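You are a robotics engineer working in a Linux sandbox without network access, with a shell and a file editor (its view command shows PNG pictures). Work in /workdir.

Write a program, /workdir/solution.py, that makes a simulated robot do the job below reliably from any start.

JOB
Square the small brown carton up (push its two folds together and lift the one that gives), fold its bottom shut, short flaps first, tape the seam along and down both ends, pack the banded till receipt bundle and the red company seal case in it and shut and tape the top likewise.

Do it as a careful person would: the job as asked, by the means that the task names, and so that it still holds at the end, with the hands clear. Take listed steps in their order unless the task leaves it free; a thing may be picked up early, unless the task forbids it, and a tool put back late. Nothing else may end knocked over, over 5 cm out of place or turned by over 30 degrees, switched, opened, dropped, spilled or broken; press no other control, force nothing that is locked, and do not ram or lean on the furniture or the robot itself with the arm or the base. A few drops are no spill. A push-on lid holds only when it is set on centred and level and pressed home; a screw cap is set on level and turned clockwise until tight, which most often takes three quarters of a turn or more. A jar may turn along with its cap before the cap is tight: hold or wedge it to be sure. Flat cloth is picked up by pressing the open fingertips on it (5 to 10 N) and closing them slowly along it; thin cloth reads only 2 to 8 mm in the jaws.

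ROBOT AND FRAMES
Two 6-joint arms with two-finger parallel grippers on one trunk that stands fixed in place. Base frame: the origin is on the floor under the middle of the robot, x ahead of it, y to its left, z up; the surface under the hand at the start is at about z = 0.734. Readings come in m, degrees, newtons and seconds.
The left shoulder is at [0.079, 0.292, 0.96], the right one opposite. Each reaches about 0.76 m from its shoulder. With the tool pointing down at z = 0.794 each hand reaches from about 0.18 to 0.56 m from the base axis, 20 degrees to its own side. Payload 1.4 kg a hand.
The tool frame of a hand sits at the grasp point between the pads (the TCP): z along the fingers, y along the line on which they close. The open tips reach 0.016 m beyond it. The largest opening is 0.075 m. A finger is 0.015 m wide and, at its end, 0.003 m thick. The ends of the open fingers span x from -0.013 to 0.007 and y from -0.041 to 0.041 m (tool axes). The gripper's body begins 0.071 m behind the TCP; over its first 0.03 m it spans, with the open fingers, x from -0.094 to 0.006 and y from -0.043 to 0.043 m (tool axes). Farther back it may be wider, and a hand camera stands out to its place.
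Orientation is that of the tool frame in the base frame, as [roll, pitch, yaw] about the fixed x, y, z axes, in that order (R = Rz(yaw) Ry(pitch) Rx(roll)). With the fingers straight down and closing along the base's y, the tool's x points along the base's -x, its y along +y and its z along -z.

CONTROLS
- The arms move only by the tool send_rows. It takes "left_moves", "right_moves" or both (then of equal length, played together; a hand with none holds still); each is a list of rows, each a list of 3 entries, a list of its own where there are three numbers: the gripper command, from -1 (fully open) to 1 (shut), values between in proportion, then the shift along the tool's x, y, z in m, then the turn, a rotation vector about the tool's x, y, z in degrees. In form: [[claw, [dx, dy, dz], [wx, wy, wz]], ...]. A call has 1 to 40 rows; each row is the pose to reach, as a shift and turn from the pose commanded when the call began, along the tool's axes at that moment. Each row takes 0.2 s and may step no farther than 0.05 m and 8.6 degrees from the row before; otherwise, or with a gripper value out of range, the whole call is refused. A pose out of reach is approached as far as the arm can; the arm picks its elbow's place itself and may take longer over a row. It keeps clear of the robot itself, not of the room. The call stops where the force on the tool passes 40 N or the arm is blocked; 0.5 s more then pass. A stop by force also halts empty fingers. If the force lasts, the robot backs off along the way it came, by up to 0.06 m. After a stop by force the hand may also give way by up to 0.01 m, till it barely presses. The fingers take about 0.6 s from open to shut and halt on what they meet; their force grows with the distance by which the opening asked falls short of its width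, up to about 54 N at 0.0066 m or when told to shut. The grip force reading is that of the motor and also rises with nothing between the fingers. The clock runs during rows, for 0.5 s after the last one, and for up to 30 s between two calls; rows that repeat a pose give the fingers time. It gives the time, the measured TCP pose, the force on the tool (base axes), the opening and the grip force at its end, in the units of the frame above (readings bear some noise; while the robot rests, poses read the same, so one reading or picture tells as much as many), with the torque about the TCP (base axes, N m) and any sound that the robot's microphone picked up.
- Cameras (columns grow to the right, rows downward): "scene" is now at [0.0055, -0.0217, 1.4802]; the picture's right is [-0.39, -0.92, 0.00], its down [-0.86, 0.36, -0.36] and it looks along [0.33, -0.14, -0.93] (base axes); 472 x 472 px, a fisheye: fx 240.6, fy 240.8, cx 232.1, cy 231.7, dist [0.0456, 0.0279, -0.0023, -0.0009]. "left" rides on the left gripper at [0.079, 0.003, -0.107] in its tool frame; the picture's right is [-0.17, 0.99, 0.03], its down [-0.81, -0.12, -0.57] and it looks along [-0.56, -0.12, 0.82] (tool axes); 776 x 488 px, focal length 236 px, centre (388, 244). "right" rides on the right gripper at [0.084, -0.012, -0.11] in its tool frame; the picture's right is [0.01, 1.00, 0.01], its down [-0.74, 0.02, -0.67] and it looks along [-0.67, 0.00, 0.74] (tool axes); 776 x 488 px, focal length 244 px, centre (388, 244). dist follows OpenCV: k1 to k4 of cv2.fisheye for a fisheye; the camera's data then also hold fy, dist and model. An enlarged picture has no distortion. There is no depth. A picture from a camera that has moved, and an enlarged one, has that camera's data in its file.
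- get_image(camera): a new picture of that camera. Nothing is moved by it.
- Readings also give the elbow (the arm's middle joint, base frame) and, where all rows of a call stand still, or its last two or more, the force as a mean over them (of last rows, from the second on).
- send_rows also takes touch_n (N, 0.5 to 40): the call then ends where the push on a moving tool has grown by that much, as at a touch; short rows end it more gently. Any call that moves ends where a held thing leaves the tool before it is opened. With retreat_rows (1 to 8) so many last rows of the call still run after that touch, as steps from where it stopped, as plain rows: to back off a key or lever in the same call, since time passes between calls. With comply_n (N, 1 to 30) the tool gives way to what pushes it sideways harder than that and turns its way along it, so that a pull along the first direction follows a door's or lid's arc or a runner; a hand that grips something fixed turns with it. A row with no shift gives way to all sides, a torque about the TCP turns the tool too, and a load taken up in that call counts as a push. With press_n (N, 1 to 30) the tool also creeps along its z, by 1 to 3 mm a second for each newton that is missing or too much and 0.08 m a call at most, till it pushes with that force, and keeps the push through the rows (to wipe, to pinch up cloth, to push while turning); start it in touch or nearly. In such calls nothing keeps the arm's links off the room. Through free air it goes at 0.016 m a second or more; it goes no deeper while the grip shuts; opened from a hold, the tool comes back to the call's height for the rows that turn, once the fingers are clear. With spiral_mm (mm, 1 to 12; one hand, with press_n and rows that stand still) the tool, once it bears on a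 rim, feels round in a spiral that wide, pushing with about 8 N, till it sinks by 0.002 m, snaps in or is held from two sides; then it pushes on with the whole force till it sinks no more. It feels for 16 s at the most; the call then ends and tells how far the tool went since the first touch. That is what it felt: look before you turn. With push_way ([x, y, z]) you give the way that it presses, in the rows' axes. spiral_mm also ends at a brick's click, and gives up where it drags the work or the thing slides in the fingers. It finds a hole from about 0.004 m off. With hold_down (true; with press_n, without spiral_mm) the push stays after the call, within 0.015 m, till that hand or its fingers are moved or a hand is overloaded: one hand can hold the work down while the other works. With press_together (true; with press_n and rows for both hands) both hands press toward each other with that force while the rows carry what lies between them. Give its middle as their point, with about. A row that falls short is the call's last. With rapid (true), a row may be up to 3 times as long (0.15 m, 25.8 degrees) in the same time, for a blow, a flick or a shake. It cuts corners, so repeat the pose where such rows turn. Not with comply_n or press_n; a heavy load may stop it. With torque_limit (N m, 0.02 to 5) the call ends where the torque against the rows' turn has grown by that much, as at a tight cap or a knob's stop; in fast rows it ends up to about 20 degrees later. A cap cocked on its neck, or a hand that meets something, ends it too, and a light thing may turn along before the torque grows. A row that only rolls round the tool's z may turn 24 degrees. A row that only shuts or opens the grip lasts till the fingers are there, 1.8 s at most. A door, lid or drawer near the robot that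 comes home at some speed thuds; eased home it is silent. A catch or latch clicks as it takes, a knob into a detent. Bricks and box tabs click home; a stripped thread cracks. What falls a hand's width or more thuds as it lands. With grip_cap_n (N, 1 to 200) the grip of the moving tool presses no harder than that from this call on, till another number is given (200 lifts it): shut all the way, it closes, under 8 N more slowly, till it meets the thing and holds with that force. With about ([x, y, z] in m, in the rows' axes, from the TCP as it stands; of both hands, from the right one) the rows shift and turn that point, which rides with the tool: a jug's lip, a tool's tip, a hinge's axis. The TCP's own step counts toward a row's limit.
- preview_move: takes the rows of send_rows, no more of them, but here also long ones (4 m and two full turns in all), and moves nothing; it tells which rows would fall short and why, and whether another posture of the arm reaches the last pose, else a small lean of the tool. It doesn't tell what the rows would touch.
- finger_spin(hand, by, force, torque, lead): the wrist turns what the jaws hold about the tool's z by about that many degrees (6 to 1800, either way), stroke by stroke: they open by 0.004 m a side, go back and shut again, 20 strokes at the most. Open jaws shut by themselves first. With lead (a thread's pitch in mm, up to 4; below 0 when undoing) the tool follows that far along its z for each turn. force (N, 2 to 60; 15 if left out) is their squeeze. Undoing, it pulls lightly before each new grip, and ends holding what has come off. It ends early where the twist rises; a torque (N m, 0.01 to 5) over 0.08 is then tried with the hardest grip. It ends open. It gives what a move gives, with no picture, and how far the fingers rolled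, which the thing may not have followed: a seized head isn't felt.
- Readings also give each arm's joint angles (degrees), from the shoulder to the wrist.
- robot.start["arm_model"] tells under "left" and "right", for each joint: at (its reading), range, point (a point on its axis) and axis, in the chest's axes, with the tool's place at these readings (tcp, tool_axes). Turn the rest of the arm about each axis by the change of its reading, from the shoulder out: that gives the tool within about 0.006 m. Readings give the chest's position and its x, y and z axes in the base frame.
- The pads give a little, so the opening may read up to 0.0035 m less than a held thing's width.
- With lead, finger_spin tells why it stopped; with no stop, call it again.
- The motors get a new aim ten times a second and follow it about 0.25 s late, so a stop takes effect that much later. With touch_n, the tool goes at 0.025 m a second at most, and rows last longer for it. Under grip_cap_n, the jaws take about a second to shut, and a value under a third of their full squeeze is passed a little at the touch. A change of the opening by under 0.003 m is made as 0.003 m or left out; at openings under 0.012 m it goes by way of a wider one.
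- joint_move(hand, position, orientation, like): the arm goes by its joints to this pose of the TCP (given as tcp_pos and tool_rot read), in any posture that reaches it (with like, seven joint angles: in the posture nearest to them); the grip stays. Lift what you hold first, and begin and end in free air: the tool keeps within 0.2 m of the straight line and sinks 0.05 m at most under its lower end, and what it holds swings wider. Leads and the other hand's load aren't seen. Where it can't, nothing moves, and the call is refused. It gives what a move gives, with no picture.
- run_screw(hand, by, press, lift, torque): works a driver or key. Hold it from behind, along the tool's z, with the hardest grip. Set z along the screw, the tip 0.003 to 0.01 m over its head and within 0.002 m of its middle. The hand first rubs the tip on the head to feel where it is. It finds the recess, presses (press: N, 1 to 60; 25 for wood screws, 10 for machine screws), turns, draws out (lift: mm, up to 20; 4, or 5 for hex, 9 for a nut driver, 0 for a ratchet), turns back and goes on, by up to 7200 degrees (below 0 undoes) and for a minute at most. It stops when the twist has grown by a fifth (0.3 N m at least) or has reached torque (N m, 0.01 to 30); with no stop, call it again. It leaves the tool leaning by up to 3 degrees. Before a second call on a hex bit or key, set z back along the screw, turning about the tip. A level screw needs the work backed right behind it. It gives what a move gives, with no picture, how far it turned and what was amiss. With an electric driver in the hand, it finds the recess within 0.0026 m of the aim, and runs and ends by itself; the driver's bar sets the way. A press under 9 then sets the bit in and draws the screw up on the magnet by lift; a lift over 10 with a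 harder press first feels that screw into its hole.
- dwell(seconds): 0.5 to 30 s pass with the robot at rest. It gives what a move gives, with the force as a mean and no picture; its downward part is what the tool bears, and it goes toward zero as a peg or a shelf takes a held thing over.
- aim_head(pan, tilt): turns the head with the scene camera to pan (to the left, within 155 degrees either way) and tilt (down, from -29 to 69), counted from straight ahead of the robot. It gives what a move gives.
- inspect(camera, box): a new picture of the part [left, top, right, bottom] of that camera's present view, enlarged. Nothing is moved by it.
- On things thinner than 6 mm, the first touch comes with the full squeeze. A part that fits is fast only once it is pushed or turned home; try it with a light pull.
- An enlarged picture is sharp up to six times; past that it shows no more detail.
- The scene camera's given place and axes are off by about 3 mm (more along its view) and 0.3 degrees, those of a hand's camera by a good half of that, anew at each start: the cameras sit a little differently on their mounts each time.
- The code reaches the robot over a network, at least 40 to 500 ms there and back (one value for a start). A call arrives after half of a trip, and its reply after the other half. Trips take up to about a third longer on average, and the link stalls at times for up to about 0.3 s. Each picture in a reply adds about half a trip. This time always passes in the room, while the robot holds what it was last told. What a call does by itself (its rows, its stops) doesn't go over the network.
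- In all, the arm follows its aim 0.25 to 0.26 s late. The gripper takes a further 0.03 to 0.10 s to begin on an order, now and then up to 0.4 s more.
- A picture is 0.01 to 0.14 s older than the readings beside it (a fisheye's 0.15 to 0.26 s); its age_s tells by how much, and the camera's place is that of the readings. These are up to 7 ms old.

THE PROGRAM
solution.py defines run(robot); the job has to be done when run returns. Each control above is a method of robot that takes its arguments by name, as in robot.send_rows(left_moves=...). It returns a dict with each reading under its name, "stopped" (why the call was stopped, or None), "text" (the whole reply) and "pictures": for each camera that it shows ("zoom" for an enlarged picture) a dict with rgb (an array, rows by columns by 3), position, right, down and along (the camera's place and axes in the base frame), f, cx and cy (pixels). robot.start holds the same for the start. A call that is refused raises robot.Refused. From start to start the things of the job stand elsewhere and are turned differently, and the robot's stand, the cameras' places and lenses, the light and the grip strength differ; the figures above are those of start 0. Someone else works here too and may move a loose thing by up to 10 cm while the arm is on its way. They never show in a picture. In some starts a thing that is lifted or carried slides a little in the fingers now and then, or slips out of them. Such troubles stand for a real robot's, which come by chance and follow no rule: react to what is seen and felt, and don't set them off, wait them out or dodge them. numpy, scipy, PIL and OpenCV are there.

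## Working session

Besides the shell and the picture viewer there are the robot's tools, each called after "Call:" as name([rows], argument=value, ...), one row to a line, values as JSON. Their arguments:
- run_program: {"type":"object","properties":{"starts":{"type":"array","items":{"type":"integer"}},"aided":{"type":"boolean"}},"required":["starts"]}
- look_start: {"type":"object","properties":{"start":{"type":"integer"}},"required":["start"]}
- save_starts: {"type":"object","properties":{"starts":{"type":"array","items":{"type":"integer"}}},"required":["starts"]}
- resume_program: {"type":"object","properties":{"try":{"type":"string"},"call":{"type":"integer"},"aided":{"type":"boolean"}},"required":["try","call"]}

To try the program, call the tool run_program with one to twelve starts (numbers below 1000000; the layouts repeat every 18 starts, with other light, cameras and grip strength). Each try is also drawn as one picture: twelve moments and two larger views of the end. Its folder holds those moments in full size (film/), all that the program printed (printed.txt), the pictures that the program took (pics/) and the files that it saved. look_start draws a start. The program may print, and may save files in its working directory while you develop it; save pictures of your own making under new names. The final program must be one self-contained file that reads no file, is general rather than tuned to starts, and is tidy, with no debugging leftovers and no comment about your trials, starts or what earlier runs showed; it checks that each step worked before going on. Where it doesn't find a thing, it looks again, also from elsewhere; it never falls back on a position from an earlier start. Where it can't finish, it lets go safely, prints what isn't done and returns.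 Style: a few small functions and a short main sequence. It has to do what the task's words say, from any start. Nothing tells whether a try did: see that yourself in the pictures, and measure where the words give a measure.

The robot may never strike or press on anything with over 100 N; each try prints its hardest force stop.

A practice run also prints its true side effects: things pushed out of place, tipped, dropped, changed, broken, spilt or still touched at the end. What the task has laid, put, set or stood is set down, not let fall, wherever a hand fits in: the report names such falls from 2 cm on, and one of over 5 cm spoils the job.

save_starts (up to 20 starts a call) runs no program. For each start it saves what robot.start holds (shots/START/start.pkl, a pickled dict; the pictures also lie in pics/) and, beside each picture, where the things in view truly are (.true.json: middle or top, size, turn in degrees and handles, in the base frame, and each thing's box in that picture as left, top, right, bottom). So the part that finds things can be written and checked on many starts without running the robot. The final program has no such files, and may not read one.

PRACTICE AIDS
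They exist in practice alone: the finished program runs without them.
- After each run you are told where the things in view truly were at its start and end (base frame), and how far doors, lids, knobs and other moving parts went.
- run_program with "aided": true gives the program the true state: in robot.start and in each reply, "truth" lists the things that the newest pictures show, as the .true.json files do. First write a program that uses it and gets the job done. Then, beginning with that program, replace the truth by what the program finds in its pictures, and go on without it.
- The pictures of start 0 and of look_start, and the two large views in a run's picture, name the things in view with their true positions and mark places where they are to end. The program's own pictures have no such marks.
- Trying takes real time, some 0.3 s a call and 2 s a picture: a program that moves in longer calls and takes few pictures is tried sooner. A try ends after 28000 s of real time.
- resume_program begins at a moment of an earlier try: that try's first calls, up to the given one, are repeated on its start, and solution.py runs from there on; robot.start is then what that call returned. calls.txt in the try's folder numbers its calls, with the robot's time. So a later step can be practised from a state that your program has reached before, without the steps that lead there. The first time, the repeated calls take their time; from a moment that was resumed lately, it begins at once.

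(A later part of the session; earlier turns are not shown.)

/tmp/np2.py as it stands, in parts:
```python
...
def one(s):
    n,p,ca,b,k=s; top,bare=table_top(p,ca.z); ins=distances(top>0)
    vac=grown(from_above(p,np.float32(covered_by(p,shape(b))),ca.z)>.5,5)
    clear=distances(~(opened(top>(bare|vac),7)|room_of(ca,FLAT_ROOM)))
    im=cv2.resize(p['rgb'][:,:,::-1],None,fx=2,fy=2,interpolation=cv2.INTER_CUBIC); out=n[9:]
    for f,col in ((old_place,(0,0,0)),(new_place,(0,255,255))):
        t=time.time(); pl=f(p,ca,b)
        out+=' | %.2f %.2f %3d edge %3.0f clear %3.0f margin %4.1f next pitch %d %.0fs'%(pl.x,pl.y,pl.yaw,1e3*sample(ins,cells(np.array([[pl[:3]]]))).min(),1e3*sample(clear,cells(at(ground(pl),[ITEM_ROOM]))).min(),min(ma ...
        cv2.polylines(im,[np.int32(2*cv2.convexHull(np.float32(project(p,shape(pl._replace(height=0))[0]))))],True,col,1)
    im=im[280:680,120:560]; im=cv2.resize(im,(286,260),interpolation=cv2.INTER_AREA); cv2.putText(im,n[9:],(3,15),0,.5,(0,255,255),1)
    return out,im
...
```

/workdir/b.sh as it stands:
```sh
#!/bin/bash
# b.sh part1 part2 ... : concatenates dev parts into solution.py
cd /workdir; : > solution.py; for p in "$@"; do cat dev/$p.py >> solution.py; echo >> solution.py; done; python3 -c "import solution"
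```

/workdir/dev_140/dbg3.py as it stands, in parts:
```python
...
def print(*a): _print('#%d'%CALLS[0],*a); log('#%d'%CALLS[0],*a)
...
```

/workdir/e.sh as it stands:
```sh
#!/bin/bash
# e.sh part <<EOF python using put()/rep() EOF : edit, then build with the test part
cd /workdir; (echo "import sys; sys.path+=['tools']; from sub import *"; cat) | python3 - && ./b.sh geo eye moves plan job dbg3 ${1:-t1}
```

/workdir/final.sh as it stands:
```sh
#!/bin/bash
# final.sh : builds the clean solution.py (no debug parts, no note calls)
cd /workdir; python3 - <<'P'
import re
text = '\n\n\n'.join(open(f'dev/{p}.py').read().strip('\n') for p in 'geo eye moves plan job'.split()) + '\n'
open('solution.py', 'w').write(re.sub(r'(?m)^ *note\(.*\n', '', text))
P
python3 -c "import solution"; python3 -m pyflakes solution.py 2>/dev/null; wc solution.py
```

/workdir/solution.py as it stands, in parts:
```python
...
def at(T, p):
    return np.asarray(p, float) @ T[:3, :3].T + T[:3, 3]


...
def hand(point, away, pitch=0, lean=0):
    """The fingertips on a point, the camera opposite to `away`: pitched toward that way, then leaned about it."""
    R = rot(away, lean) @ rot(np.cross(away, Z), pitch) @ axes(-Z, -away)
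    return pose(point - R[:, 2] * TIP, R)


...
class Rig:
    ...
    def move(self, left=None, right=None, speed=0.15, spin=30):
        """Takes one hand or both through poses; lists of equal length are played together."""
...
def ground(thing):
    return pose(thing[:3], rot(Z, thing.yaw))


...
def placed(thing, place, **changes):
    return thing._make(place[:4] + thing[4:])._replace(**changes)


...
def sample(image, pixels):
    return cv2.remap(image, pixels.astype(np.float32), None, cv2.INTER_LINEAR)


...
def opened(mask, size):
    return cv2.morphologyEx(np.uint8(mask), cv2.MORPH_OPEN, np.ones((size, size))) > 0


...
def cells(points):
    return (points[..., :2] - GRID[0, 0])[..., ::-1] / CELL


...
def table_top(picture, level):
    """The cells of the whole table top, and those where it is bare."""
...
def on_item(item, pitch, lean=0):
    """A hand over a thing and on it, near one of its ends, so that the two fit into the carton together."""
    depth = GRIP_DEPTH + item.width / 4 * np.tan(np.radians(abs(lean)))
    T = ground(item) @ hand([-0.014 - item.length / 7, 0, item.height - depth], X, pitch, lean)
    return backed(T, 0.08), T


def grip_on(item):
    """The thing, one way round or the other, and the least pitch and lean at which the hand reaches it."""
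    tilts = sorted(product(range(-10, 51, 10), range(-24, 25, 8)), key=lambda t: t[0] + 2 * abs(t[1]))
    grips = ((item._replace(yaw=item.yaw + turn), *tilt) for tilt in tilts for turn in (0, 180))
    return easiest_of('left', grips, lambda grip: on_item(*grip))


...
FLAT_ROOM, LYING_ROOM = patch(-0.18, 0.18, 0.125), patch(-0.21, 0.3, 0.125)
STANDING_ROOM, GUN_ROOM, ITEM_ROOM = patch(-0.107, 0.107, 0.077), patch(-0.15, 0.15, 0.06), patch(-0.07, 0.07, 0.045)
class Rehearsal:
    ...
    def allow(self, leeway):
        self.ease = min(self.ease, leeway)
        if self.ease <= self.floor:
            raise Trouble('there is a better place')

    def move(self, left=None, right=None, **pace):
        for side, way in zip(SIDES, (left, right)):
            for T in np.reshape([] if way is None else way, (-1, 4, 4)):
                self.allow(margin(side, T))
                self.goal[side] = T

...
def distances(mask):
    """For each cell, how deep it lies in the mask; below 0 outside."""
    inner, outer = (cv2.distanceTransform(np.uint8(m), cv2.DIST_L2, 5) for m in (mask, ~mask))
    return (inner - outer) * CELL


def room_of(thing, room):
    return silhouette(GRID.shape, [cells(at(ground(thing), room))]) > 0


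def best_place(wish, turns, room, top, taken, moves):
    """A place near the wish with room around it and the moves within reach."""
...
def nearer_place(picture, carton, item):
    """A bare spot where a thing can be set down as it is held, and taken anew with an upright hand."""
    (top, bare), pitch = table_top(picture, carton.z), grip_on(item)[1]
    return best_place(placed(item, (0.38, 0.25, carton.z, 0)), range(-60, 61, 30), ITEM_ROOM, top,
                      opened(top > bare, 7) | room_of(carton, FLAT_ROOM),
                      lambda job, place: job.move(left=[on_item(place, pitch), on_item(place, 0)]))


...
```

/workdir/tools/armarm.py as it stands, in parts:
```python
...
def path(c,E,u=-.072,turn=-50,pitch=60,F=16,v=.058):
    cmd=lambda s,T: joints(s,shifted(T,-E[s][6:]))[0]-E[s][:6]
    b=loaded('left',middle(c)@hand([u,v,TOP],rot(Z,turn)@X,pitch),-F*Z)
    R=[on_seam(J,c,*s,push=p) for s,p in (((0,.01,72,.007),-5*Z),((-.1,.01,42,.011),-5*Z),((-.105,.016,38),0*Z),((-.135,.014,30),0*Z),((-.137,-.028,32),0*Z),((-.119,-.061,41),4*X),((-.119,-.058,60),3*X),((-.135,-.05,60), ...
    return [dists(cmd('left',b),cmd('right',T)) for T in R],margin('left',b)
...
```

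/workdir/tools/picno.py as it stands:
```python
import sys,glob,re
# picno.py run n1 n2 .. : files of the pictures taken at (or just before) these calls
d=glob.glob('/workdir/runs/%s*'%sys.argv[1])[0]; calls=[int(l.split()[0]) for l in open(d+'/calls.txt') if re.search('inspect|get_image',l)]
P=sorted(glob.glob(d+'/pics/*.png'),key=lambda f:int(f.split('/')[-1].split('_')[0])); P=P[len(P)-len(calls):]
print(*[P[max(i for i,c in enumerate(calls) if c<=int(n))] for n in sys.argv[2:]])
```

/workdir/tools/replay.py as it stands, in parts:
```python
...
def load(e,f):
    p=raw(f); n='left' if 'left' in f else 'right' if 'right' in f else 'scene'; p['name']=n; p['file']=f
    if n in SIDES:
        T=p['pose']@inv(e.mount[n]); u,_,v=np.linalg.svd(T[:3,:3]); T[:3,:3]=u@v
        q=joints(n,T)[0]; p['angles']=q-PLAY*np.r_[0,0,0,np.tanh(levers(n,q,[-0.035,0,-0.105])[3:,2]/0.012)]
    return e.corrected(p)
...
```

View /tmp/m.png

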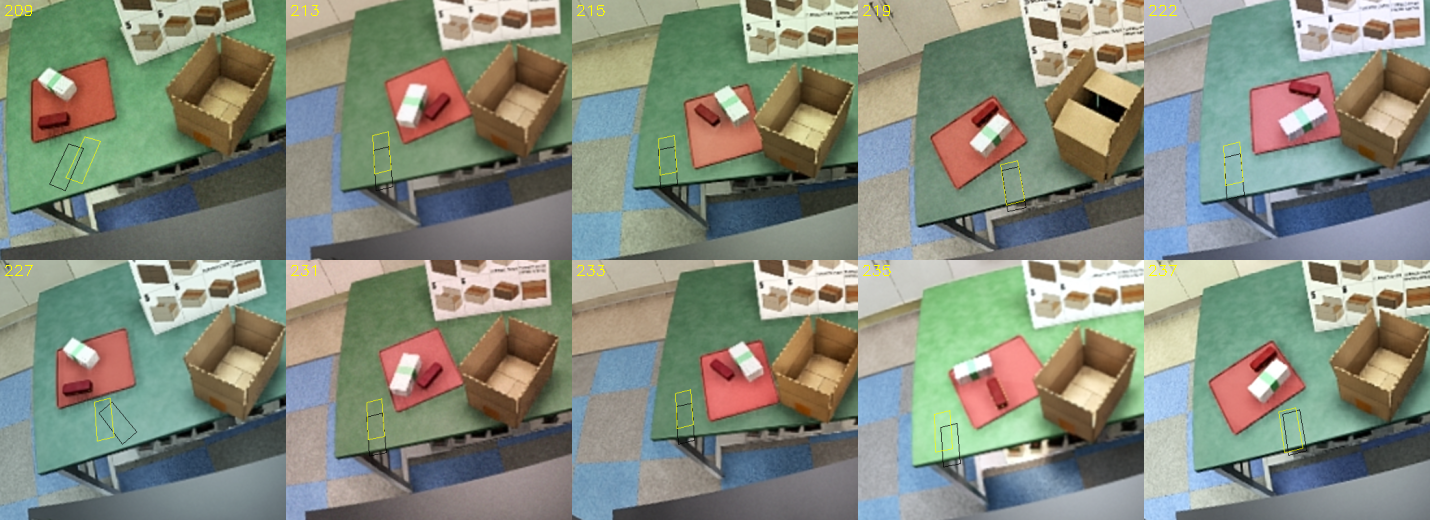

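```bash
cd /workdir && grep -n "^def tints" -A10 solution.py; grep -n "\['red'\]" solution.py; cat > /tmp/np3.py <<'E'
import sys; sys.path[:0]=['/workdir/tools']
from replay import *
S={s[0][9:]:s for s in pickle.load(open('/tmp/scenes.pkl','rb'))}
n,p,ca,b,k=S['237']; top,bare=table_top(p,ca.z)
im=np.dstack([top>0,bare,room_of(ca,FLAT_ROOM)]).astype(np.uint8)*200
a=cv2.resize(im[::-1,::-1][20:190,20:240],(440,340),interpolation=cv2.INTER_NEAREST)
A='/workdir/runs/141_start237/pics/'
o=[cv2.resize(cv2.imread(A+f+'.png')[170:330,80:287],(440,340),interpolation=cv2.INTER_CUBIC) for f in ('369_scene','385_scene')]
cv2.imwrite('/tmp/m.png',np.hstack([a]+o))
E
python3 /tmp/np3.py; awk '$1>=296 && $1<=375' runs/141_start237/calls.txt | awk '{printf "%s:%s ",$1,substr($4,1,4)}'; echo; python3 tools/picno.py 141_start237 305 320 327 345 360 
```

```text
412:def tints(picture):
413-    """Per pixel: how much redder than green, how much greener than blue, how bright."""
414-    rgb = cv2.GaussianBlur((picture['rgb'] / picture['white']).astype(np.float32), (0, 0), 0.7)
415-    r, g, b = np.moveaxis(np.log(rgb + 0.04), -1, 0)
416-    return r - g, g - b, rgb.mean(-1)
417-
418-
419-def all_of(*tests):
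420-    return np.float32(np.clip(0.5 + np.min(tests, 0) / 0.16, 0, 1))
421-
422-
444:    return all_of((tints(picture)[0] - picture['red'] - 0.27) / 2)
296:send 297:send 298:dwel 299:get_ 300:insp 301:insp 302:send 303:insp 304:dwel 305:get_ 306:send 307:send 308:send 309:send 310:insp 311:send 312:send 313:send 314:send 315:send 316:send 317:insp 318:insp 319:dwel 320:get_ 321:insp 322:dwel 323:get_ 324:send 325:insp 326:dwel 327:get_ 328:send 329:send 330:send 331:join 332:send 333:send 334:join 335:send 336:send 337:send 338:dwel 339:get_ 340:insp 341:insp 342:send 343:insp 344:dwel 345:get_ 346:send 347:send 348:send 349:send 350:insp 351:send 352:send 353:send 354:send 355:insp 356:insp 357:send 358:insp 359:send 360:send 361:send 362:send 363:send 364:send 365:insp 366:send 367:insp 368:send 369:send 370:send 371:send 372:send 373:send 374:insp 375:insp 
/workdir/runs/141_start237/pics/350_left.png /workdir/runs/141_start237/pics/366_scene.png /workdir/runs/141_start237/pics/373_left.png /workdir/runs/141_start237/pics/391_left.png /workdir/runs/141_start237/pics/405_zoom.png
```

View /tmp/m.png

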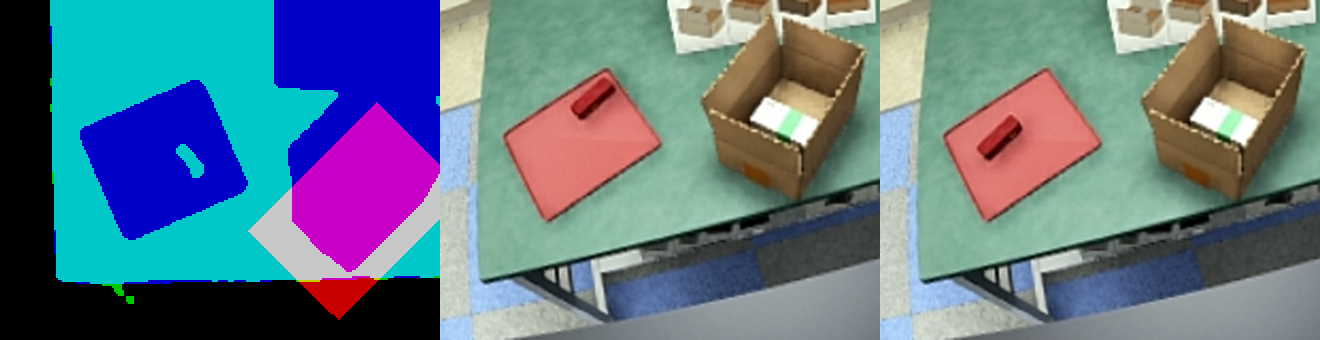

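```bash
cd /workdir && ./e.sh all <<'E'
put('plan','''def nearer_place(picture, carton, item):
    """A bare spot off the table's edge, to set a thing down as it is held and take it anew with an upright hand."""
    def set_down(job, place):
        job.allow(2 + 100 * sample(inside, cells(at(ground(place), [ITEM_ROOM]))).min())
        job.move(left=[on_item(place, pitch), on_item(place, 0)])

    (top, bare), pitch = table_top(picture, carton.z), grip_on(item)[1]
    inside, taken = distances(top > 0), opened(top > bare, 7) | room_of(carton, FLAT_ROOM)
    return best_place(placed(item, (0.38, 0.25, carton.z, 0)), range(-60, 61, 30), ITEM_ROOM, top, taken, set_down)
''')
E
./final.sh; diff runs/141_start243/solution.py solution.py; md5sum solution.py; sed -i 's/((old_place,(0,0,0)),(new_place,(0,255,255)))/((nearer_place,(0,255,255)),)/' /tmp/np2.py && python3 /tmp/np2.py
```

```text
 1584  8568 70227 solution.py
1270c1270,1274
<     """A bare spot where a thing can be set down as it is held, and taken anew with an upright hand."""
---
>     """A bare spot off the table's edge, to set a thing down as it is held and take it anew with an upright hand."""
>     def set_down(job, place):
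>         job.allow(2 + 100 * sample(inside, cells(at(ground(place), [ITEM_ROOM]))).min())
>         job.move(left=[on_item(place, pitch), on_item(place, 0)])
> 
1272,1274c1276,1277
<     return best_place(placed(item, (0.38, 0.25, carton.z, 0)), range(-60, 61, 30), ITEM_ROOM, top,
<                       opened(top > bare, 7) | room_of(carton, FLAT_ROOM),
<                       lambda job, place: job.move(left=[on_item(place, pitch), on_item(place, 0)]))
---
>     inside, taken = distances(top > 0), opened(top > bare, 7) | room_of(carton, FLAT_ROOM)
>     return best_place(placed(item, (0.38, 0.25, carton.z, 0)), range(-60, 61, 30), ITEM_ROOM, top, taken, set_down)
ff795b9b8183459260c9a162390535cc  solution.py
209 | 0.39 0.25 -30 edge 102 clear  11 margin  4.1 next pitch -10 1s
213 | 0.42 0.28   0 edge 104 clear  25 margin 35.9 next pitch -10 1s
215 | 0.48 0.26   0 edge 110 clear  17 margin 27.4 next pitch 0 1s
219 | 0.38 0.40   0 edge  58 clear   8 margin 26.0 next pitch -10 1s
222 | 0.42 0.27   0 edge 108 clear  15 margin 35.1 next pitch -10 1s
227 | 0.40 0.25   0 edge 120 clear   6 margin  4.8 next pitch -10 1s
231 | 0.43 0.28   0 edge 106 clear  25 margin 35.2 next pitch -10 1s
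233 | 0.47 0.26   0 edge 112 clear  17 margin 29.5 next pitch -10 1s
235 | 0.45 0.28   0 edge 102 clear  17 margin 33.7 next pitch -10 1s
237 | 0.38 0.40   0 edge  62 clear   9 margin 25.6 next pitch -10 1s
```

```bash
cd /workdir && ./e.sh all <<'E'
rep('plan','''        job.allow(2 + 100 * sample(inside, cells(at(ground(place), [ITEM_ROOM]))).min())
''','''        job.allow(100 * (sample(inside, cells(np.array([[place]]))).item() - 0.05))
''')
E
./final.sh; md5sum solution.py; mkdir -p dev_142 && cp dev/*.py dev_142/ && cp solution.py dev_142/solution_142.py; python3 /tmp/np2.py; cat > /tmp/np4.py <<'E'
import sys; sys.path[:0]=['/workdir/tools']
from replay import *
for n,p,ca,b,k in pickle.load(open('/tmp/scenes.pkl','rb')):
    if grip_on(k)[1]>0:
        pl=nearer_place(p,ca,k); print('case',n[9:],'%.2f %.2f %d'%(pl.x,pl.y,pl.yaw),grip_on(pl)[1:])
E
python3 /tmp/np4.py
```

```text
 1584  8567 70222 solution.py
ee871a8aea885e84d08a8916c7f11734  solution.py
209 | 0.39 0.25 -30 edge 102 clear  11 margin  4.1 next pitch -10 1s
213 | 0.42 0.28   0 edge 104 clear  25 margin 35.9 next pitch -10 1s
215 | 0.47 0.26   0 edge 109 clear  18 margin 23.5 next pitch -10 1s
219 | 0.36 0.14   0 edge  60 clear   9 margin 18.2 next pitch -10 1s
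222 | 0.42 0.27   0 edge 108 clear  15 margin 35.1 next pitch -10 1s
227 | 0.40 0.25   0 edge 120 clear   6 margin  4.8 next pitch -10 1s
231 | 0.43 0.28   0 edge 106 clear  25 margin 35.2 next pitch -10 1s
233 | 0.46 0.26   0 edge 103 clear  17 margin 28.6 next pitch -10 1s
235 | 0.45 0.28   0 edge 102 clear  17 margin 33.7 next pitch -10 1s
237 | 0.37 0.13   0 edge  66 clear   8 margin 21.2 next pitch -10 1s
case 213 0.42 0.28 0 (-10, 0)
case 215 0.47 0.26 0 (-10, 0)
case 217 0.46 0.29 0 (-10, 0)
case 219 0.38 0.38 30 (-10, 0)
case 231 0.43 0.28 0 (-10, 0)
case 233 0.46 0.26 0 (-10, 0)
case 235 0.45 0.28 0 (-10, 0)
case 237 0.38 0.37 30 (-10, 0)
```

Call:
run_program(starts=[244,245,246,247,248,249,250,251,252,253,254,255])

```text
start 244: the program ran to its end; ended at 1201 s after 486 calls; force stops 0; side effects: none; picture: runs/144_start244/film.png
truly, at the start (base frame, m): small brown carton middle [0.433, 0.038, 0.739], turned -107.0 degrees; banded till receipt bundle middle [0.55, 0.358, 0.762], turned 91.0 degrees; small brown carton inside top [0.39, 0.051, 0.816], turned -107.0 degrees; red company seal case middle [0.441, 0.351, 0.755], turned -59.0 degrees; small brown carton back bottom flap middle [0.304, -0.08, 0.748], turned to 0.0 degrees (shut 90.0, open 0.0); small brown carton right bottom flap middle [0.3, -0.11, 0.742], turned to -0.0 degrees (shut 90.0, open 0.0); small brown carton back wall middle [0.39, -0.105, 0.748], turned to 178.0 degrees (shut 90.0, open 0.0); small brown carton front bottom flap middle [0.347, 0.064, 0.739], turned to 0.0 degrees (shut 90.0, open 0.0); small brown carton left bottom flap middle [0.36, 0.091, 0.746], turned to 0.0 degrees (shut 90.0, open 0.0); small brown carton left wall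 middle [0.441, 0.067, 0.746], turned to 2.0 degrees (shut 90.0, open 0.0); small brown carton back top flap middle [0.475, -0.131, 0.748], turned to 0.0 degrees (shut 90.0, open 0.0); small brown carton front top flap middle [0.518, 0.013, 0.739], turned to 0.0 degrees (shut 90.0, open 0.0); small brown carton left top flap middle [0.523, 0.043, 0.746], turned to 0.0 degrees (shut 90.0, open 0.0); outgoing goods tray middle [0.503, 0.307, 0.743], turned 83.0 degrees
truly, at the end (base frame, m): small brown carton middle [0.485, -0.083, 0.79], turned -43.0 degrees; red company seal case middle [0.433, -0.142, 0.797], turned -132.0 degrees; red tape gun middle [0.421, -0.453, 0.766], turned -21.0 degrees
truly, parts that move: small brown carton back bottom flap turns from 90 (shut) to 0 (open) degrees: 0 at the start, -14 to 90.4 on the way, 90.1 at the end; small brown carton right bottom flap turns from 90 (shut) to 0 (open) degrees: -0 at the start, -0 to 163.5 on the way, 91.4 at the end; small brown carton back wall turns from 90 (shut) to 0 (open) degrees: 178 at the start, 45.5 to 178 on the way, 92.6 at the end; small brown carton front bottom flap turns from 90 (shut) to 0 (open) degrees: 0 at the start, -2.1 to 90.4 on the way, 90.1 at the end; small brown carton left bottom flap turns from 90 (shut) to 0 (open) degrees: 0 at the start, 0 to 162.2 on the way, 90.4 at the end; small brown carton left wall turns from 90 (shut) to 0 (open) degrees: 2 at the start, 2 to 134.5 on the way, 87.4 at the end; small brown carton back top flap turns from 90 (shut) to 0 (open) degrees: 0 at the start, -0.9 to 90.4 on the way, 90.3 at the end; small brown carton front top flap turns from 90 (shut) to 0 (open) degrees: 0 at the start, -15.3 to 90.5 on the way, 90.5 at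 the end

start 245: the program ran to its end; ended at 1268 s after 495 calls; force stops 0; side effects: none; picture: runs/144_start245/film.png
truly, at the start (base frame, m): small brown carton middle [0.516, -0.062, 0.739], turned -95.0 degrees; banded till receipt bundle middle [0.648, 0.312, 0.762], turned 46.0 degrees; small brown carton inside top [0.471, -0.058, 0.815], turned -95.0 degrees; red company seal case middle [0.524, 0.325, 0.755], turned -95.0 degrees; red tape gun middle [0.595, -0.471, 0.766], turned 5.0 degrees; small brown carton right bottom flap middle [0.417, -0.234, 0.741], turned to -0.0 degrees (shut 90.0, open 0.0); small brown carton back bottom flap middle [0.415, -0.204, 0.748], turned to 0.0 degrees (shut 90.0, open 0.0); small brown carton right wall middle [0.501, -0.241, 0.741], turned to 2.0 degrees (shut 90.0, open 0.0); small brown carton back wall middle [0.504, -0.211, 0.748], turned to 178.0 degrees (shut 90.0, open 0.0); small brown carton back top flap middle [0.592, -0.218, 0.748], turned to 0.0 degrees (shut 90.0, open 0.0)
truly, at the end (base frame, m): small brown carton middle [0.488, -0.086, 0.789], turned -45.0 degrees; red company seal case middle [0.433, -0.141, 0.797], turned -133.0 degrees
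truly, parts that move: small brown carton right bottom flap turns from 90 (shut) to 0 (open) degrees: -0 at the start, -0 to 164.2 on the way, 92.4 at the end; small brown carton back bottom flap turns from 90 (shut) to 0 (open) degrees: 0 at the start, -12.5 to 90.6 on the way, 90.1 at the end; small brown carton right wall turns from 90 (shut) to 0 (open) degrees: 2 at the start, 2 to 135 on the way, 87.4 at the end; small brown carton back wall turns from 90 (shut) to 0 (open) degrees: 178 at the start, 45 to 178 on the way, 92.6 at the end; small brown carton back top flap turns from 90 (shut) to 0 (open) degrees: 0 at the start, -0.6 to 90.4 on the way, 90.3 at the end; small brown carton front bottom flap turns from 90 (shut) to 0 (open) degrees: 0 at the start, -4.5 to 90.6 on the way, 90.1 at the end; small brown carton left bottom flap turns from 90 (shut) to 0 (open) degrees: 0 at the start, 0 to 162.7 on the way, 92.6 at the end; small brown carton left wall turns from 90 (shut) to 0 (open) degrees: 2 at the start, 2 to 135 on the way, 87.4 at the end

start 246: the program ran to its end; ended at 1163 s after 470 calls; force stops 0; side effects: none; picture: runs/144_start246/film.png
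truly, at the start (base frame, m): small brown carton middle [0.396, 0.0, 0.738], turned -90.0 degrees; banded till receipt bundle middle [0.459, 0.316, 0.761], turned 58.0 degrees; small brown carton inside top [0.352, 0.0, 0.815], turned -90.0 degrees; red company seal case middle [0.366, 0.337, 0.755], turned 81.0 degrees; red tape gun middle [0.381, -0.451, 0.765], turned 17.0 degrees; small brown carton right wall middle [0.397, -0.18, 0.741], turned to 2.0 degrees (shut 90.0, open 0.0); small brown carton right bottom flap middle [0.312, -0.18, 0.741], turned to -0.0 degrees (shut 90.0, open 0.0); small brown carton right top flap middle [0.482, -0.18, 0.741], turned to -0.0 degrees (shut 90.0, open 0.0); small brown carton back wall middle [0.397, -0.15, 0.747], turned to 178.0 degrees (shut 90.0, open 0.0); small brown carton back bottom flap middle [0.308, -0.15, 0.747], turned to 0.0 degrees (shut 90.0, open 0.0); small brown carton back top flap middle [0.486, -0.149, 0.747], turned to 0.0 degrees (shut 90.0, open 0.0); outgoing goods tray middle [0.437, 0.282, 0.742], turned 103.0 degrees
truly, at the end (base frame, m): small brown carton middle [0.491, -0.09, 0.789], turned -45.0 degrees; red company seal case middle [0.435, -0.149, 0.795], turned 47.0 degrees; red tape gun middle [0.378, -0.448, 0.765], turned 17.0 degrees; outgoing goods tray middle [0.437, 0.282, 0.742], turned 103.0 degrees
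truly, parts that move: small brown carton right wall turns from 90 (shut) to 0 (open) degrees: 2 at the start, 2 to 134.6 on the way, 87.5 at the end; small brown carton right bottom flap turns from 90 (shut) to 0 (open) degrees: -0 at the start, -0 to 165.1 on the way, 91.1 at the end; small brown carton right top flap turns from 90 (shut) to 0 (open) degrees: -0 at the start, -0 to 164.5 on the way, 94.9 at the end; small brown carton back wall turns from 90 (shut) to 0 (open) degrees: 178 at the start, 45.4 to 178 on the way, 92.5 at the end; small brown carton back bottom flap turns from 90 (shut) to 0 (open) degrees: 0 at the start, -13.3 to 90.5 on the way, 90.1 at the end; small brown carton back top flap turns from 90 (shut) to 0 (open) degrees: 0 at the start, -0.8 to 90.4 on the way, 90.3 at the end; small brown carton left top flap turns from 90 (shut) to 0 (open) degrees: 0 at the start, -1.4 to 163.2 on the way, 95.6 at the end; small brown carton left wall turns from 90 (shut) to 0 (open) degrees: 2 at the start, 2 to 134.6 on the way, 87.5 at the end

start 247: the program ran to its end; ended at 1058 s after 484 calls; force stops 0; side effects: none; picture: runs/144_start247/film.png
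truly, at the start (base frame, m): small brown carton middle [0.501, -0.122, 0.74], turned -102.0 degrees; banded till receipt bundle middle [0.462, 0.118, 0.762], turned 135.0 degrees; small brown carton inside top [0.458, -0.112, 0.817], turned -102.0 degrees; red company seal case middle [0.538, 0.187, 0.755], turned -95.0 degrees; small brown carton back bottom flap middle [0.382, -0.249, 0.749], turned to 0.0 degrees (shut 90.0, open 0.0); small brown carton front bottom flap middle [0.415, -0.103, 0.74], turned to 0.0 degrees (shut 90.0, open 0.0); small brown carton left bottom flap middle [0.425, -0.074, 0.747], turned to 0.0 degrees (shut 90.0, open 0.0); small brown carton back wall middle [0.469, -0.268, 0.749], turned to 178.0 degrees (shut 90.0, open 0.0); small brown carton left wall middle [0.508, -0.092, 0.747], turned to 2.0 degrees (shut 90.0, open 0.0); small brown carton back top flap middle [0.556, -0.287, 0.749], turned to 0.0 degrees (shut 90.0, open 0.0); outgoing goods tray middle [0.482, 0.189, 0.744], turned -61.0 degrees; small brown carton front top flap middle [0.588, -0.141, 0.74], turned to 0.0 degrees (shut 90.0, open 0.0); small brown carton left top flap middle [0.591, -0.111, 0.747], turned to 0.0 degrees (shut 90.0, open 0.0)
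truly, at the end (base frame, m): small brown carton middle [0.488, -0.088, 0.791], turned -45.0 degrees; red company seal case middle [0.432, -0.146, 0.796], turned -135.0 degrees
truly, parts that move: small brown carton back bottom flap turns from 90 (shut) to 0 (open) degrees: 0 at the start, -11.6 to 90.5 on the way, 90.1 at the end; small brown carton front bottom flap turns from 90 (shut) to 0 (open) degrees: 0 at the start, -2.8 to 90.4 on the way, 90.1 at the end; small brown carton left bottom flap turns from 90 (shut) to 0 (open) degrees: 0 at the start, 0 to 163 on the way, 90.1 at the end; small brown carton back wall turns from 90 (shut) to 0 (open) degrees: 178 at the start, 45.3 to 178 on the way, 92.6 at the end; small brown carton left wall turns from 90 (shut) to 0 (open) degrees: 2 at the start, 2 to 134.7 on the way, 87.4 at the end; small brown carton back top flap turns from 90 (shut) to 0 (open) degrees: 0 at the start, -1.2 to 90.4 on the way, 90.3 at the end; small brown carton front top flap turns from 90 (shut) to 0 (open) degrees: 0 at the start, -13.5 to 90.4 on the way, 90.4 at the end; small brown carton left top flap turns from 90 (shut) to 0 (open) degrees: 0 at the start, -1.4 to 162.3 on the way, 92.8 at the end
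pack: the left hand does not hold what it should

start 248: the program ran to its end; ended at 1054 s after 462 calls; force stops 0; side effects: none; picture: runs/144_start248/film.png
truly, at the start (base frame, m): small brown carton middle [0.408, -0.127, 0.738], turned -98.0 degrees; banded till receipt bundle middle [0.442, 0.266, 0.762], turned -10.0 degrees; small brown carton inside top [0.364, -0.121, 0.815], turned -98.0 degrees; red company seal case middle [0.451, 0.162, 0.753], turned 87.0 degrees; small brown carton left bottom flap middle [0.328, -0.085, 0.744], turned to 0.0 degrees (shut 90.0, open 0.0); small brown carton front bottom flap middle [0.32, -0.114, 0.738], turned to 0.0 degrees (shut 90.0, open 0.0); small brown carton left wall middle [0.412, -0.098, 0.744], turned to 2.0 degrees (shut 90.0, open 0.0); small brown carton back bottom flap middle [0.299, -0.263, 0.747], turned to 0.0 degrees (shut 90.0, open 0.0); small brown carton back wall middle [0.386, -0.276, 0.747], turned to 178.0 degrees (shut 90.0, open 0.0); small brown carton left top flap middle [0.497, -0.11, 0.744], turned to 0.0 degrees (shut 90.0, open 0.0); small brown carton front top flap middle [0.496, -0.14, 0.738], turned to 0.0 degrees (shut 90.0, open 0.0); small brown carton back top flap middle [0.474, -0.288, 0.747], turned to 0.0 degrees (shut 90.0, open 0.0); outgoing goods tray middle [0.489, 0.218, 0.742], turned -172.0 degrees; carton leaflet middle [0.702, -0.152, 0.869], turned -80.0 degrees
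truly, at the end (base frame, m): small brown carton middle [0.492, -0.088, 0.789], turned -44.0 degrees; red company seal case middle [0.435, -0.151, 0.797], turned 44.0 degrees
truly, parts that move: small brown carton left bottom flap turns from 90 (shut) to 0 (open) degrees: 0 at the start, 0 to 162.4 on the way, 89.8 at the end; small brown carton front bottom flap turns from 90 (shut) to 0 (open) degrees: 0 at the start, -4.1 to 90.4 on the way, 90.1 at the end; small brown carton left wall turns from 90 (shut) to 0 (open) degrees: 2 at the start, 2 to 135 on the way, 87.4 at the end; small brown carton back bottom flap turns from 90 (shut) to 0 (open) degrees: 0 at the start, -13.3 to 90.4 on the way, 90.1 at the end; small brown carton back wall turns from 90 (shut) to 0 (open) degrees: 178 at the start, 45 to 178 on the way, 92.6 at the end; small brown carton left top flap turns from 90 (shut) to 0 (open) degrees: 0 at the start, -1.4 to 162.8 on the way, 94.8 at the end; small brown carton front top flap turns from 90 (shut) to 0 (open) degrees: 0 at the start, -13.3 to 90.4 on the way, 90.4 at the end; small brown carton back top flap turns from 90 (shut) to 0 (open) degrees: 0 at the start, -0.3 to 90.4 on the way, 90.3 at the end

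start 249: the program ran to its end; ended at 1126 s after 505 calls; force stops 0; side effects: none; picture: runs/144_start249/film.png
truly, at the start (base frame, m): small brown carton middle [0.493, -0.146, 0.732], turned -100.0 degrees; banded till receipt bundle middle [0.547, 0.153, 0.754], turned -25.0 degrees; small brown carton inside top [0.449, -0.138, 0.808], turned -100.0 degrees; red company seal case middle [0.527, 0.079, 0.747], turned 132.0 degrees; small brown carton front bottom flap middle [0.405, -0.13, 0.732], turned to 0.0 degrees (shut 90.0, open 0.0); small brown carton left bottom flap middle [0.414, -0.101, 0.738], turned to 0.0 degrees (shut 90.0, open 0.0); small brown carton back bottom flap middle [0.378, -0.278, 0.741], turned to 0.0 degrees (shut 90.0, open 0.0); small brown carton left wall middle [0.498, -0.117, 0.738], turned to 2.0 degrees (shut 90.0, open 0.0); small brown carton back wall middle [0.466, -0.294, 0.741], turned to 178.0 degrees (shut 90.0, open 0.0); small brown carton left top flap middle [0.582, -0.132, 0.738], turned to 0.0 degrees (shut 90.0, open 0.0); small brown carton front top flap middle [0.58, -0.162, 0.732], turned to 0.0 degrees (shut 90.0, open 0.0); small brown carton back top flap middle [0.553, -0.31, 0.741], turned to 0.0 degrees (shut 90.0, open 0.0)
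truly, at the end (base frame, m): small brown carton middle [0.491, -0.089, 0.782], turned -45.0 degrees; red company seal case middle [0.435, -0.145, 0.788], turned -134.0 degrees
truly, parts that move: small brown carton front bottom flap turns from 90 (shut) to 0 (open) degrees: 0 at the start, -3.8 to 90.4 on the way, 90.1 at the end; small brown carton left bottom flap turns from 90 (shut) to 0 (open) degrees: 0 at the start, 0 to 162.7 on the way, 90.2 at the end; small brown carton back bottom flap turns from 90 (shut) to 0 (open) degrees: 0 at the start, -13.1 to 90.4 on the way, 90.1 at the end; small brown carton left wall turns from 90 (shut) to 0 (open) degrees: 2 at the start, 2 to 135 on the way, 87.4 at the end; small brown carton back wall turns from 90 (shut) to 0 (open) degrees: 178 at the start, 45 to 178 on the way, 92.6 at the end; small brown carton left top flap turns from 90 (shut) to 0 (open) degrees: 0 at the start, -1.4 to 163 on the way, 94.5 at the end; small brown carton front top flap turns from 90 (shut) to 0 (open) degrees: 0 at the start, -13.4 to 90.4 on the way, 90.4 at the end; small brown carton back top flap turns from 90 (shut) to 0 (open) degrees: 0 at the start, -0.9 to 90.4 on the way, 90.3 at the end

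start 250: the program ran to its end; ended at 1173 s after 470 calls; force stops 0; side effects: none; picture: runs/144_start250/film.png
truly, at the start (base frame, m): small brown carton middle [0.387, -0.13, 0.74], turned -79.0 degrees; banded till receipt bundle middle [0.37, 0.154, 0.764], turned -89.0 degrees; small brown carton inside top [0.343, -0.139, 0.817], turned -79.0 degrees; red company seal case middle [0.463, 0.125, 0.755], turned 166.0 degrees; small brown carton back bottom flap middle [0.33, -0.295, 0.749], turned to 0.0 degrees (shut 90.0, open 0.0); small brown carton back wall middle [0.417, -0.277, 0.749], turned to 178.0 degrees (shut 90.0, open 0.0); small brown carton front bottom flap middle [0.3, -0.148, 0.74], turned to 0.0 degrees (shut 90.0, open 0.0); small brown carton left bottom flap middle [0.298, -0.118, 0.746], turned to 0.0 degrees (shut 90.0, open 0.0); small brown carton left wall middle [0.381, -0.101, 0.746], turned to 2.0 degrees (shut 90.0, open 0.0); small brown carton back top flap middle [0.504, -0.26, 0.749], turned to 0.0 degrees (shut 90.0, open 0.0); small brown carton front top flap middle [0.474, -0.113, 0.74], turned to 0.0 degrees (shut 90.0, open 0.0); small brown carton left top flap middle [0.464, -0.084, 0.746], turned to 0.0 degrees (shut 90.0, open 0.0); outgoing goods tray middle [0.406, 0.19, 0.744], turned -84.0 degrees; carton leaflet middle [0.686, -0.171, 0.871], turned -96.0 degrees; red tape gun middle [0.436, -0.574, 0.767], turned -46.0 degrees
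truly, at the end (base frame, m): small brown carton middle [0.482, -0.092, 0.791], turned -46.0 degrees; red company seal case middle [0.423, -0.157, 0.798], turned -135.0 degrees; red tape gun middle [0.433, -0.573, 0.767], turned -46.0 degrees
truly, parts that move: small brown carton back bottom flap turns from 90 (shut) to 0 (open) degrees: 0 at the start, -14.3 to 90.5 on the way, 90.1 at the end; small brown carton back wall turns from 90 (shut) to 0 (open) degrees: 178 at the start, 50.9 to 178 on the way, 92.6 at the end; small brown carton front bottom flap turns from 90 (shut) to 0 (open) degrees: 0 at the start, -7 to 90.6 on the way, 90.1 at the end; small brown carton left bottom flap turns from 90 (shut) to 0 (open) degrees: 0 at the start, 0 to 163.8 on the way, 90.4 at the end; small brown carton left wall turns from 90 (shut) to 0 (open) degrees: 2 at the start, 2 to 129.1 on the way, 87.4 at the end; small brown carton back top flap turns from 90 (shut) to 0 (open) degrees: 0 at the start, -1.1 to 90.4 on the way, 90.3 at the end; small brown carton front top flap turns from 90 (shut) to 0 (open) degrees: 0 at the start, -14.9 to 90.5 on the way, 90.4 at the end; small brown carton left top flap turns from 90 (shut) to 0 (open) degrees: 0 at the start, -1.4 to 162.7 on the way, 95.4 at the end

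start 251: the program ran to its end; ended at 1213 s after 504 calls; force stops 0; side effects: none; picture: runs/144_start251/film.png
truly, at the start (base frame, m): banded till receipt bundle middle [0.57, 0.044, 0.758], turned 22.0 degrees; small brown carton inside top [0.483, -0.199, 0.812], turned -129.0 degrees; red company seal case middle [0.563, 0.125, 0.751], turned -142.0 degrees; small brown carton back bottom flap middle [0.354, -0.287, 0.745], turned to 0.0 degrees (shut 90.0, open 0.0); small brown carton right bottom flap middle [0.338, -0.313, 0.738], turned to -0.0 degrees (shut 90.0, open 0.0); small brown carton front bottom flap middle [0.449, -0.171, 0.735], turned to 0.0 degrees (shut 90.0, open 0.0); small brown carton back wall middle [0.423, -0.343, 0.745], turned to 178.0 degrees (shut 90.0, open 0.0); small brown carton left bottom flap middle [0.471, -0.15, 0.742], turned to 0.0 degrees (shut 90.0, open 0.0); small brown carton left wall middle [0.537, -0.204, 0.742], turned to 2.0 degrees (shut 90.0, open 0.0); small brown carton back top flap middle [0.492, -0.399, 0.745], turned to 0.0 degrees (shut 90.0, open 0.0); small brown carton left top flap middle [0.603, -0.257, 0.742], turned to 0.0 degrees (shut 90.0, open 0.0)
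truly, at the end (base frame, m): small brown carton middle [0.481, -0.103, 0.786], turned -43.0 degrees; red company seal case middle [0.425, -0.166, 0.791], turned -133.0 degrees
truly, parts that move: small brown carton back bottom flap turns from 90 (shut) to 0 (open) degrees: 0 at the start, -13.8 to 90.4 on the way, 90.1 at the end; small brown carton right bottom flap turns from 90 (shut) to 0 (open) degrees: -0 at the start, -0 to 155.9 on the way, 89.7 at the end; small brown carton front bottom flap turns from 90 (shut) to 0 (open) degrees: 0 at the start, -6.8 to 90.4 on the way, 90.1 at the end; small brown carton back wall turns from 90 (shut) to 0 (open) degrees: 178 at the start, 45.4 to 178 on the way, 92.6 at the end; small brown carton left bottom flap turns from 90 (shut) to 0 (open) degrees: 0 at the start, 0 to 162.4 on the way, 89.8 at the end; small brown carton left wall turns from 90 (shut) to 0 (open) degrees: 2 at the start, 2 to 134.6 on the way, 87.4 at the end; small brown carton back top flap turns from 90 (shut) to 0 (open) degrees: 0 at the start, -0.4 to 90.4 on the way, 90.3 at the end; small brown carton left top flap turns from 90 (shut) to 0 (open) degrees: 0 at the start, -1.4 to 163.1 on the way, 94.7 at the end

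start 252: the program ran to its end; ended at 1088 s after 468 calls; force stops 0; side effects: none; picture: runs/144_start252/film.png
truly, at the start (base frame, m): small brown carton middle [0.494, -0.112, 0.736], turned -79.0 degrees; banded till receipt bundle middle [0.491, 0.178, 0.761], turned 153.0 degrees; small brown carton inside top [0.45, -0.12, 0.813], turned -79.0 degrees; red company seal case middle [0.581, 0.116, 0.753], turned -116.0 degrees; red tape gun middle [0.486, -0.45, 0.763], turned 31.0 degrees; small brown carton right bottom flap middle [0.443, -0.304, 0.739], turned to -0.0 degrees (shut 90.0, open 0.0); small brown carton back bottom flap middle [0.434, -0.276, 0.745], turned to 0.0 degrees (shut 90.0, open 0.0); small brown carton back wall middle [0.521, -0.259, 0.745], turned to 178.0 degrees (shut 90.0, open 0.0); outgoing goods tray middle [0.558, 0.192, 0.741], turned -117.0 degrees
truly, at the end (base frame, m): small brown carton middle [0.484, -0.086, 0.787], turned -44.0 degrees; red company seal case middle [0.425, -0.142, 0.798], turned -133.0 degrees
truly, parts that move: small brown carton right bottom flap turns from 90 (shut) to 0 (open) degrees: -0 at the start, -0 to 160.1 on the way, 89.7 at the end; small brown carton back bottom flap turns from 90 (shut) to 0 (open) degrees: 0 at the start, -13.1 to 90.4 on the way, 90.1 at the end; small brown carton back wall turns from 90 (shut) to 0 (open) degrees: 178 at the start, 45.1 to 178 on the way, 92.6 at the end; small brown carton left bottom flap turns from 90 (shut) to 0 (open) degrees: 0 at the start, 0 to 161.6 on the way, 90.7 at the end; small brown carton front bottom flap turns from 90 (shut) to 0 (open) degrees: 0 at the start, -3.4 to 90.4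 on the way, 90.1 at the end; small brown carton left wall turns from 90 (shut) to 0 (open) degrees: 2 at the start, 2 to 134.9 on the way, 87.4 at the end; small brown carton left top flap turns from 90 (shut) to 0 (open) degrees: 0 at the start, -1.4 to 163.1 on the way, 95 at the end; small brown carton front top flap turns from 90 (shut) to 0 (open) degrees: 0 at the start, -14 to 90.4 on the way, 90.4 at the end

start 253: the program ran to its end; ended at 1148 s after 501 calls; force stops 0; side effects: none; picture: runs/144_start253/film.png
truly, at the start (base frame, m): small brown carton middle [0.546, -0.217, 0.728], turned -94.0 degrees; banded till receipt bundle middle [0.623, 0.161, 0.751], turned 99.0 degrees; small brown carton inside top [0.502, -0.214, 0.805], turned -94.0 degrees; red company seal case middle [0.522, 0.099, 0.745], turned -166.0 degrees; small brown carton left bottom flap middle [0.464, -0.181, 0.735], turned to 0.0 degrees (shut 90.0, open 0.0); small brown carton front bottom flap middle [0.458, -0.211, 0.728], turned to 0.0 degrees (shut 90.0, open 0.0); small brown carton back bottom flap middle [0.448, -0.36, 0.737], turned to 0.0 degrees (shut 90.0, open 0.0); small brown carton left wall middle [0.548, -0.187, 0.735], turned to 2.0 degrees (shut 90.0, open 0.0); small brown carton back wall middle [0.536, -0.366, 0.737], turned to 178.0 degrees (shut 90.0, open 0.0); small brown carton left top flap middle [0.633, -0.192, 0.735], turned to 0.0 degrees (shut 90.0, open 0.0); small brown carton front top flap middle [0.635, -0.223, 0.728], turned to 0.0 degrees (shut 90.0, open 0.0); small brown carton back top flap middle [0.625, -0.372, 0.737], turned to 0.0 degrees (shut 90.0, open 0.0); outgoing goods tray middle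 [0.581, 0.089, 0.733], turned 108.0 degrees
truly, at the end (base frame, m): small brown carton middle [0.489, -0.087, 0.779], turned -44.0 degrees; red company seal case middle [0.432, -0.15, 0.788], turned -135.0 degrees
truly, parts that move: small brown carton left bottom flap turns from 90 (shut) to 0 (open) degrees: 0 at the start, 0 to 140.8 on the way, 89.7 at the end; small brown carton front bottom flap turns from 90 (shut) to 0 (open) degrees: 0 at the start, -6.4 to 90.3 on the way, 90 at the end; small brown carton back bottom flap turns from 90 (shut) to 0 (open) degrees: 0 at the start, -14.7 to 90.4 on the way, 90 at the end; small brown carton left wall turns from 90 (shut) to 0 (open) degrees: 2 at the start, 2 to 134.9 on the way, 87.4 at the end; small brown carton back wall turns from 90 (shut) to 0 (open) degrees: 178 at the start, 45.1 to 178 on the way, 92.6 at the end; small brown carton left top flap turns from 90 (shut) to 0 (open) degrees: 0 at the start, -1.4 to 163.4 on the way, 93.7 at the end; small brown carton front top flap turns from 90 (shut) to 0 (open) degrees: 0 at the start, -15 to 90.4 on the way, 90.4 at the end; small brown carton back top flap turns from 90 (shut) to 0 (open) degrees: 0 at the start, -1 to 90.4 on the way, 90.3 at the end
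bring_near: the left hand does not hold what it should

start 254: the program ran to its end; ended at 1136 s after 465 calls; force stops 0; side effects: none; picture: runs/144_start254/film.png
truly, at the start (base frame, m): small brown carton middle [0.314, -0.157, 0.734], turned -108.0 degrees; banded till receipt bundle middle [0.46, 0.186, 0.756], turned -115.0 degrees; small brown carton inside top [0.271, -0.144, 0.81], turned -108.0 degrees; red company seal case middle [0.357, 0.219, 0.75], turned 125.0 degrees; small brown carton left wall middle [0.323, -0.129, 0.74], turned to 2.0 degrees (shut 90.0, open 0.0); small brown carton left bottom flap middle [0.242, -0.103, 0.74], turned to 0.0 degrees (shut 90.0, open 0.0); small brown carton front bottom flap middle [0.229, -0.131, 0.734], turned to 0.0 degrees (shut 90.0, open 0.0); small brown carton left top flap middle [0.404, -0.154, 0.74], turned to 0.0 degrees (shut 90.0, open 0.0); small brown carton front top flap middle [0.399, -0.184, 0.734], turned to 0.0 degrees (shut 90.0, open 0.0); small brown carton back wall middle [0.269, -0.3, 0.743], turned to 178.0 degrees (shut 90.0, open 0.0); small brown carton back bottom flap middle [0.184, -0.274, 0.743], turned to 0.0 degrees (shut 90.0, open 0.0); small brown carton back top flap middle [0.353, -0.327, 0.743], turned to 0.0 degrees (shut 90.0, open 0.0); outgoing goods tray middle [0.411, 0.165, 0.738], turned 88.0 degrees; carton leaflet middle [0.661, -0.278, 0.865], turned -82.0 degrees
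truly, at the end (base frame, m): small brown carton middle [0.476, -0.097, 0.784], turned -46.0 degrees; red company seal case middle [0.418, -0.151, 0.79], turned -136.0 degrees; red tape gun middle [0.328, -0.604, 0.761], turned 12.0 degrees
truly, parts that move: small brown carton left wall turns from 90 (shut) to 0 (open) degrees: 2 at the start, 2 to 129.3 on the way, 87.4 at the end; small brown carton left bottom flap turns from 90 (shut) to 0 (open) degrees: 0 at the start, 0 to 164.2 on the way, 89.7 at the end; small brown carton front bottom flap turns from 90 (shut) to 0 (open) degrees: 0 at the start, -6.7 to 90.4 on the way, 90.1 at the end; small brown carton left top flap turns from 90 (shut) to 0 (open) degrees: 0 at the start, -1.4 to 163.5 on the way, 94.2 at the end; small brown carton front top flap turns from 90 (shut) to 0 (open) degrees: 0 at the start, -13.9 to 90.4 on the way, 90.4 at the end; small brown carton back wall turns from 90 (shut) to 0 (open) degrees: 178 at the start, 50.7 to 178 on the way, 92.6 at the end; small brown carton back bottom flap turns from 90 (shut) to 0 (open) degrees: 0 at the start, -13.5 to 90.4 on the way, 90.1 at the end; small brown carton back top flap turns from 90 (shut) to 0 (open) degrees: 0 at the start, -0.5 to 90.4 on the way, 90.3 at the end

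start 255: the program ran to its end; ended at 1145 s after 512 calls; force stops 0; side effects: none; picture: runs/144_start255/film.png
truly, at the start (base frame, m): small brown carton middle [0.455, -0.065, 0.724], turned -75.0 degrees; banded till receipt bundle middle [0.528, 0.183, 0.747], turned 130.0 degrees; small brown carton inside top [0.412, -0.076, 0.801], turned -75.0 degrees; red company seal case middle [0.619, 0.2, 0.74], turned -54.0 degrees; small brown carton left bottom flap middle [0.366, -0.058, 0.731], turned to 0.0 degrees (shut 90.0, open 0.0); small brown carton front bottom flap middle [0.37, -0.088, 0.724], turned to 0.0 degrees (shut 90.0, open 0.0); small brown carton left wall middle [0.448, -0.035, 0.731], turned to 2.0 degrees (shut 90.0, open 0.0); small brown carton back bottom flap middle [0.409, -0.232, 0.733], turned to 0.0 degrees (shut 90.0, open 0.0); small brown carton back wall middle [0.494, -0.209, 0.733], turned to 178.0 degrees (shut 90.0, open 0.0); small brown carton left top flap middle [0.53, -0.013, 0.731], turned to 0.0 degrees (shut 90.0, open 0.0); small brown carton front top flap middle [0.541, -0.041, 0.724], turned to 0.0 degrees (shut 90.0, open 0.0); small brown carton back top flap middle [0.58, -0.186, 0.733], turned to 0.0 degrees (shut 90.0, open 0.0); outgoing goods tray middle [0.541, 0.24, 0.728], turned -66.0 degrees
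truly, at the end (base frame, m): small brown carton middle [0.491, -0.084, 0.775], turned -43.0 degrees; red company seal case middle [0.437, -0.147, 0.783], turned 46.0 degrees
truly, parts that move: small brown carton left bottom flap turns from 90 (shut) to 0 (open) degrees: 0 at the start, 0 to 161.6 on the way, 91 at the end; small brown carton front bottom flap turns from 90 (shut) to 0 (open) degrees: 0 at the start, -3.4 to 90.1 on the way, 90 at the end; small brown carton left wall turns from 90 (shut) to 0 (open) degrees: 2 at the start, 2 to 134.8 on the way, 87.4 at the end; small brown carton back bottom flap turns from 90 (shut) to 0 (open) degrees: 0 at the start, -11.7 to 90.5 on the way, 90 at the end; small brown carton back wall turns from 90 (shut) to 0 (open) degrees: 178 at the start, 45.2 to 178 on the way, 92.6 at the end; small brown carton left top flap turns from 90 (shut) to 0 (open) degrees: 0 at the start, -1.4 to 163.2 on the way, 94.8 at the end; small brown carton front top flap turns from 90 (shut) to 0 (open) degrees: 0 at the start, -12.7 to 90.4 on the way, 90.4 at the end; small brown carton back top flap turns from 90 (shut) to 0 (open) degrees: 0 at the start, -0.6 to 90.4 on the way, 90.3 at the end
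```

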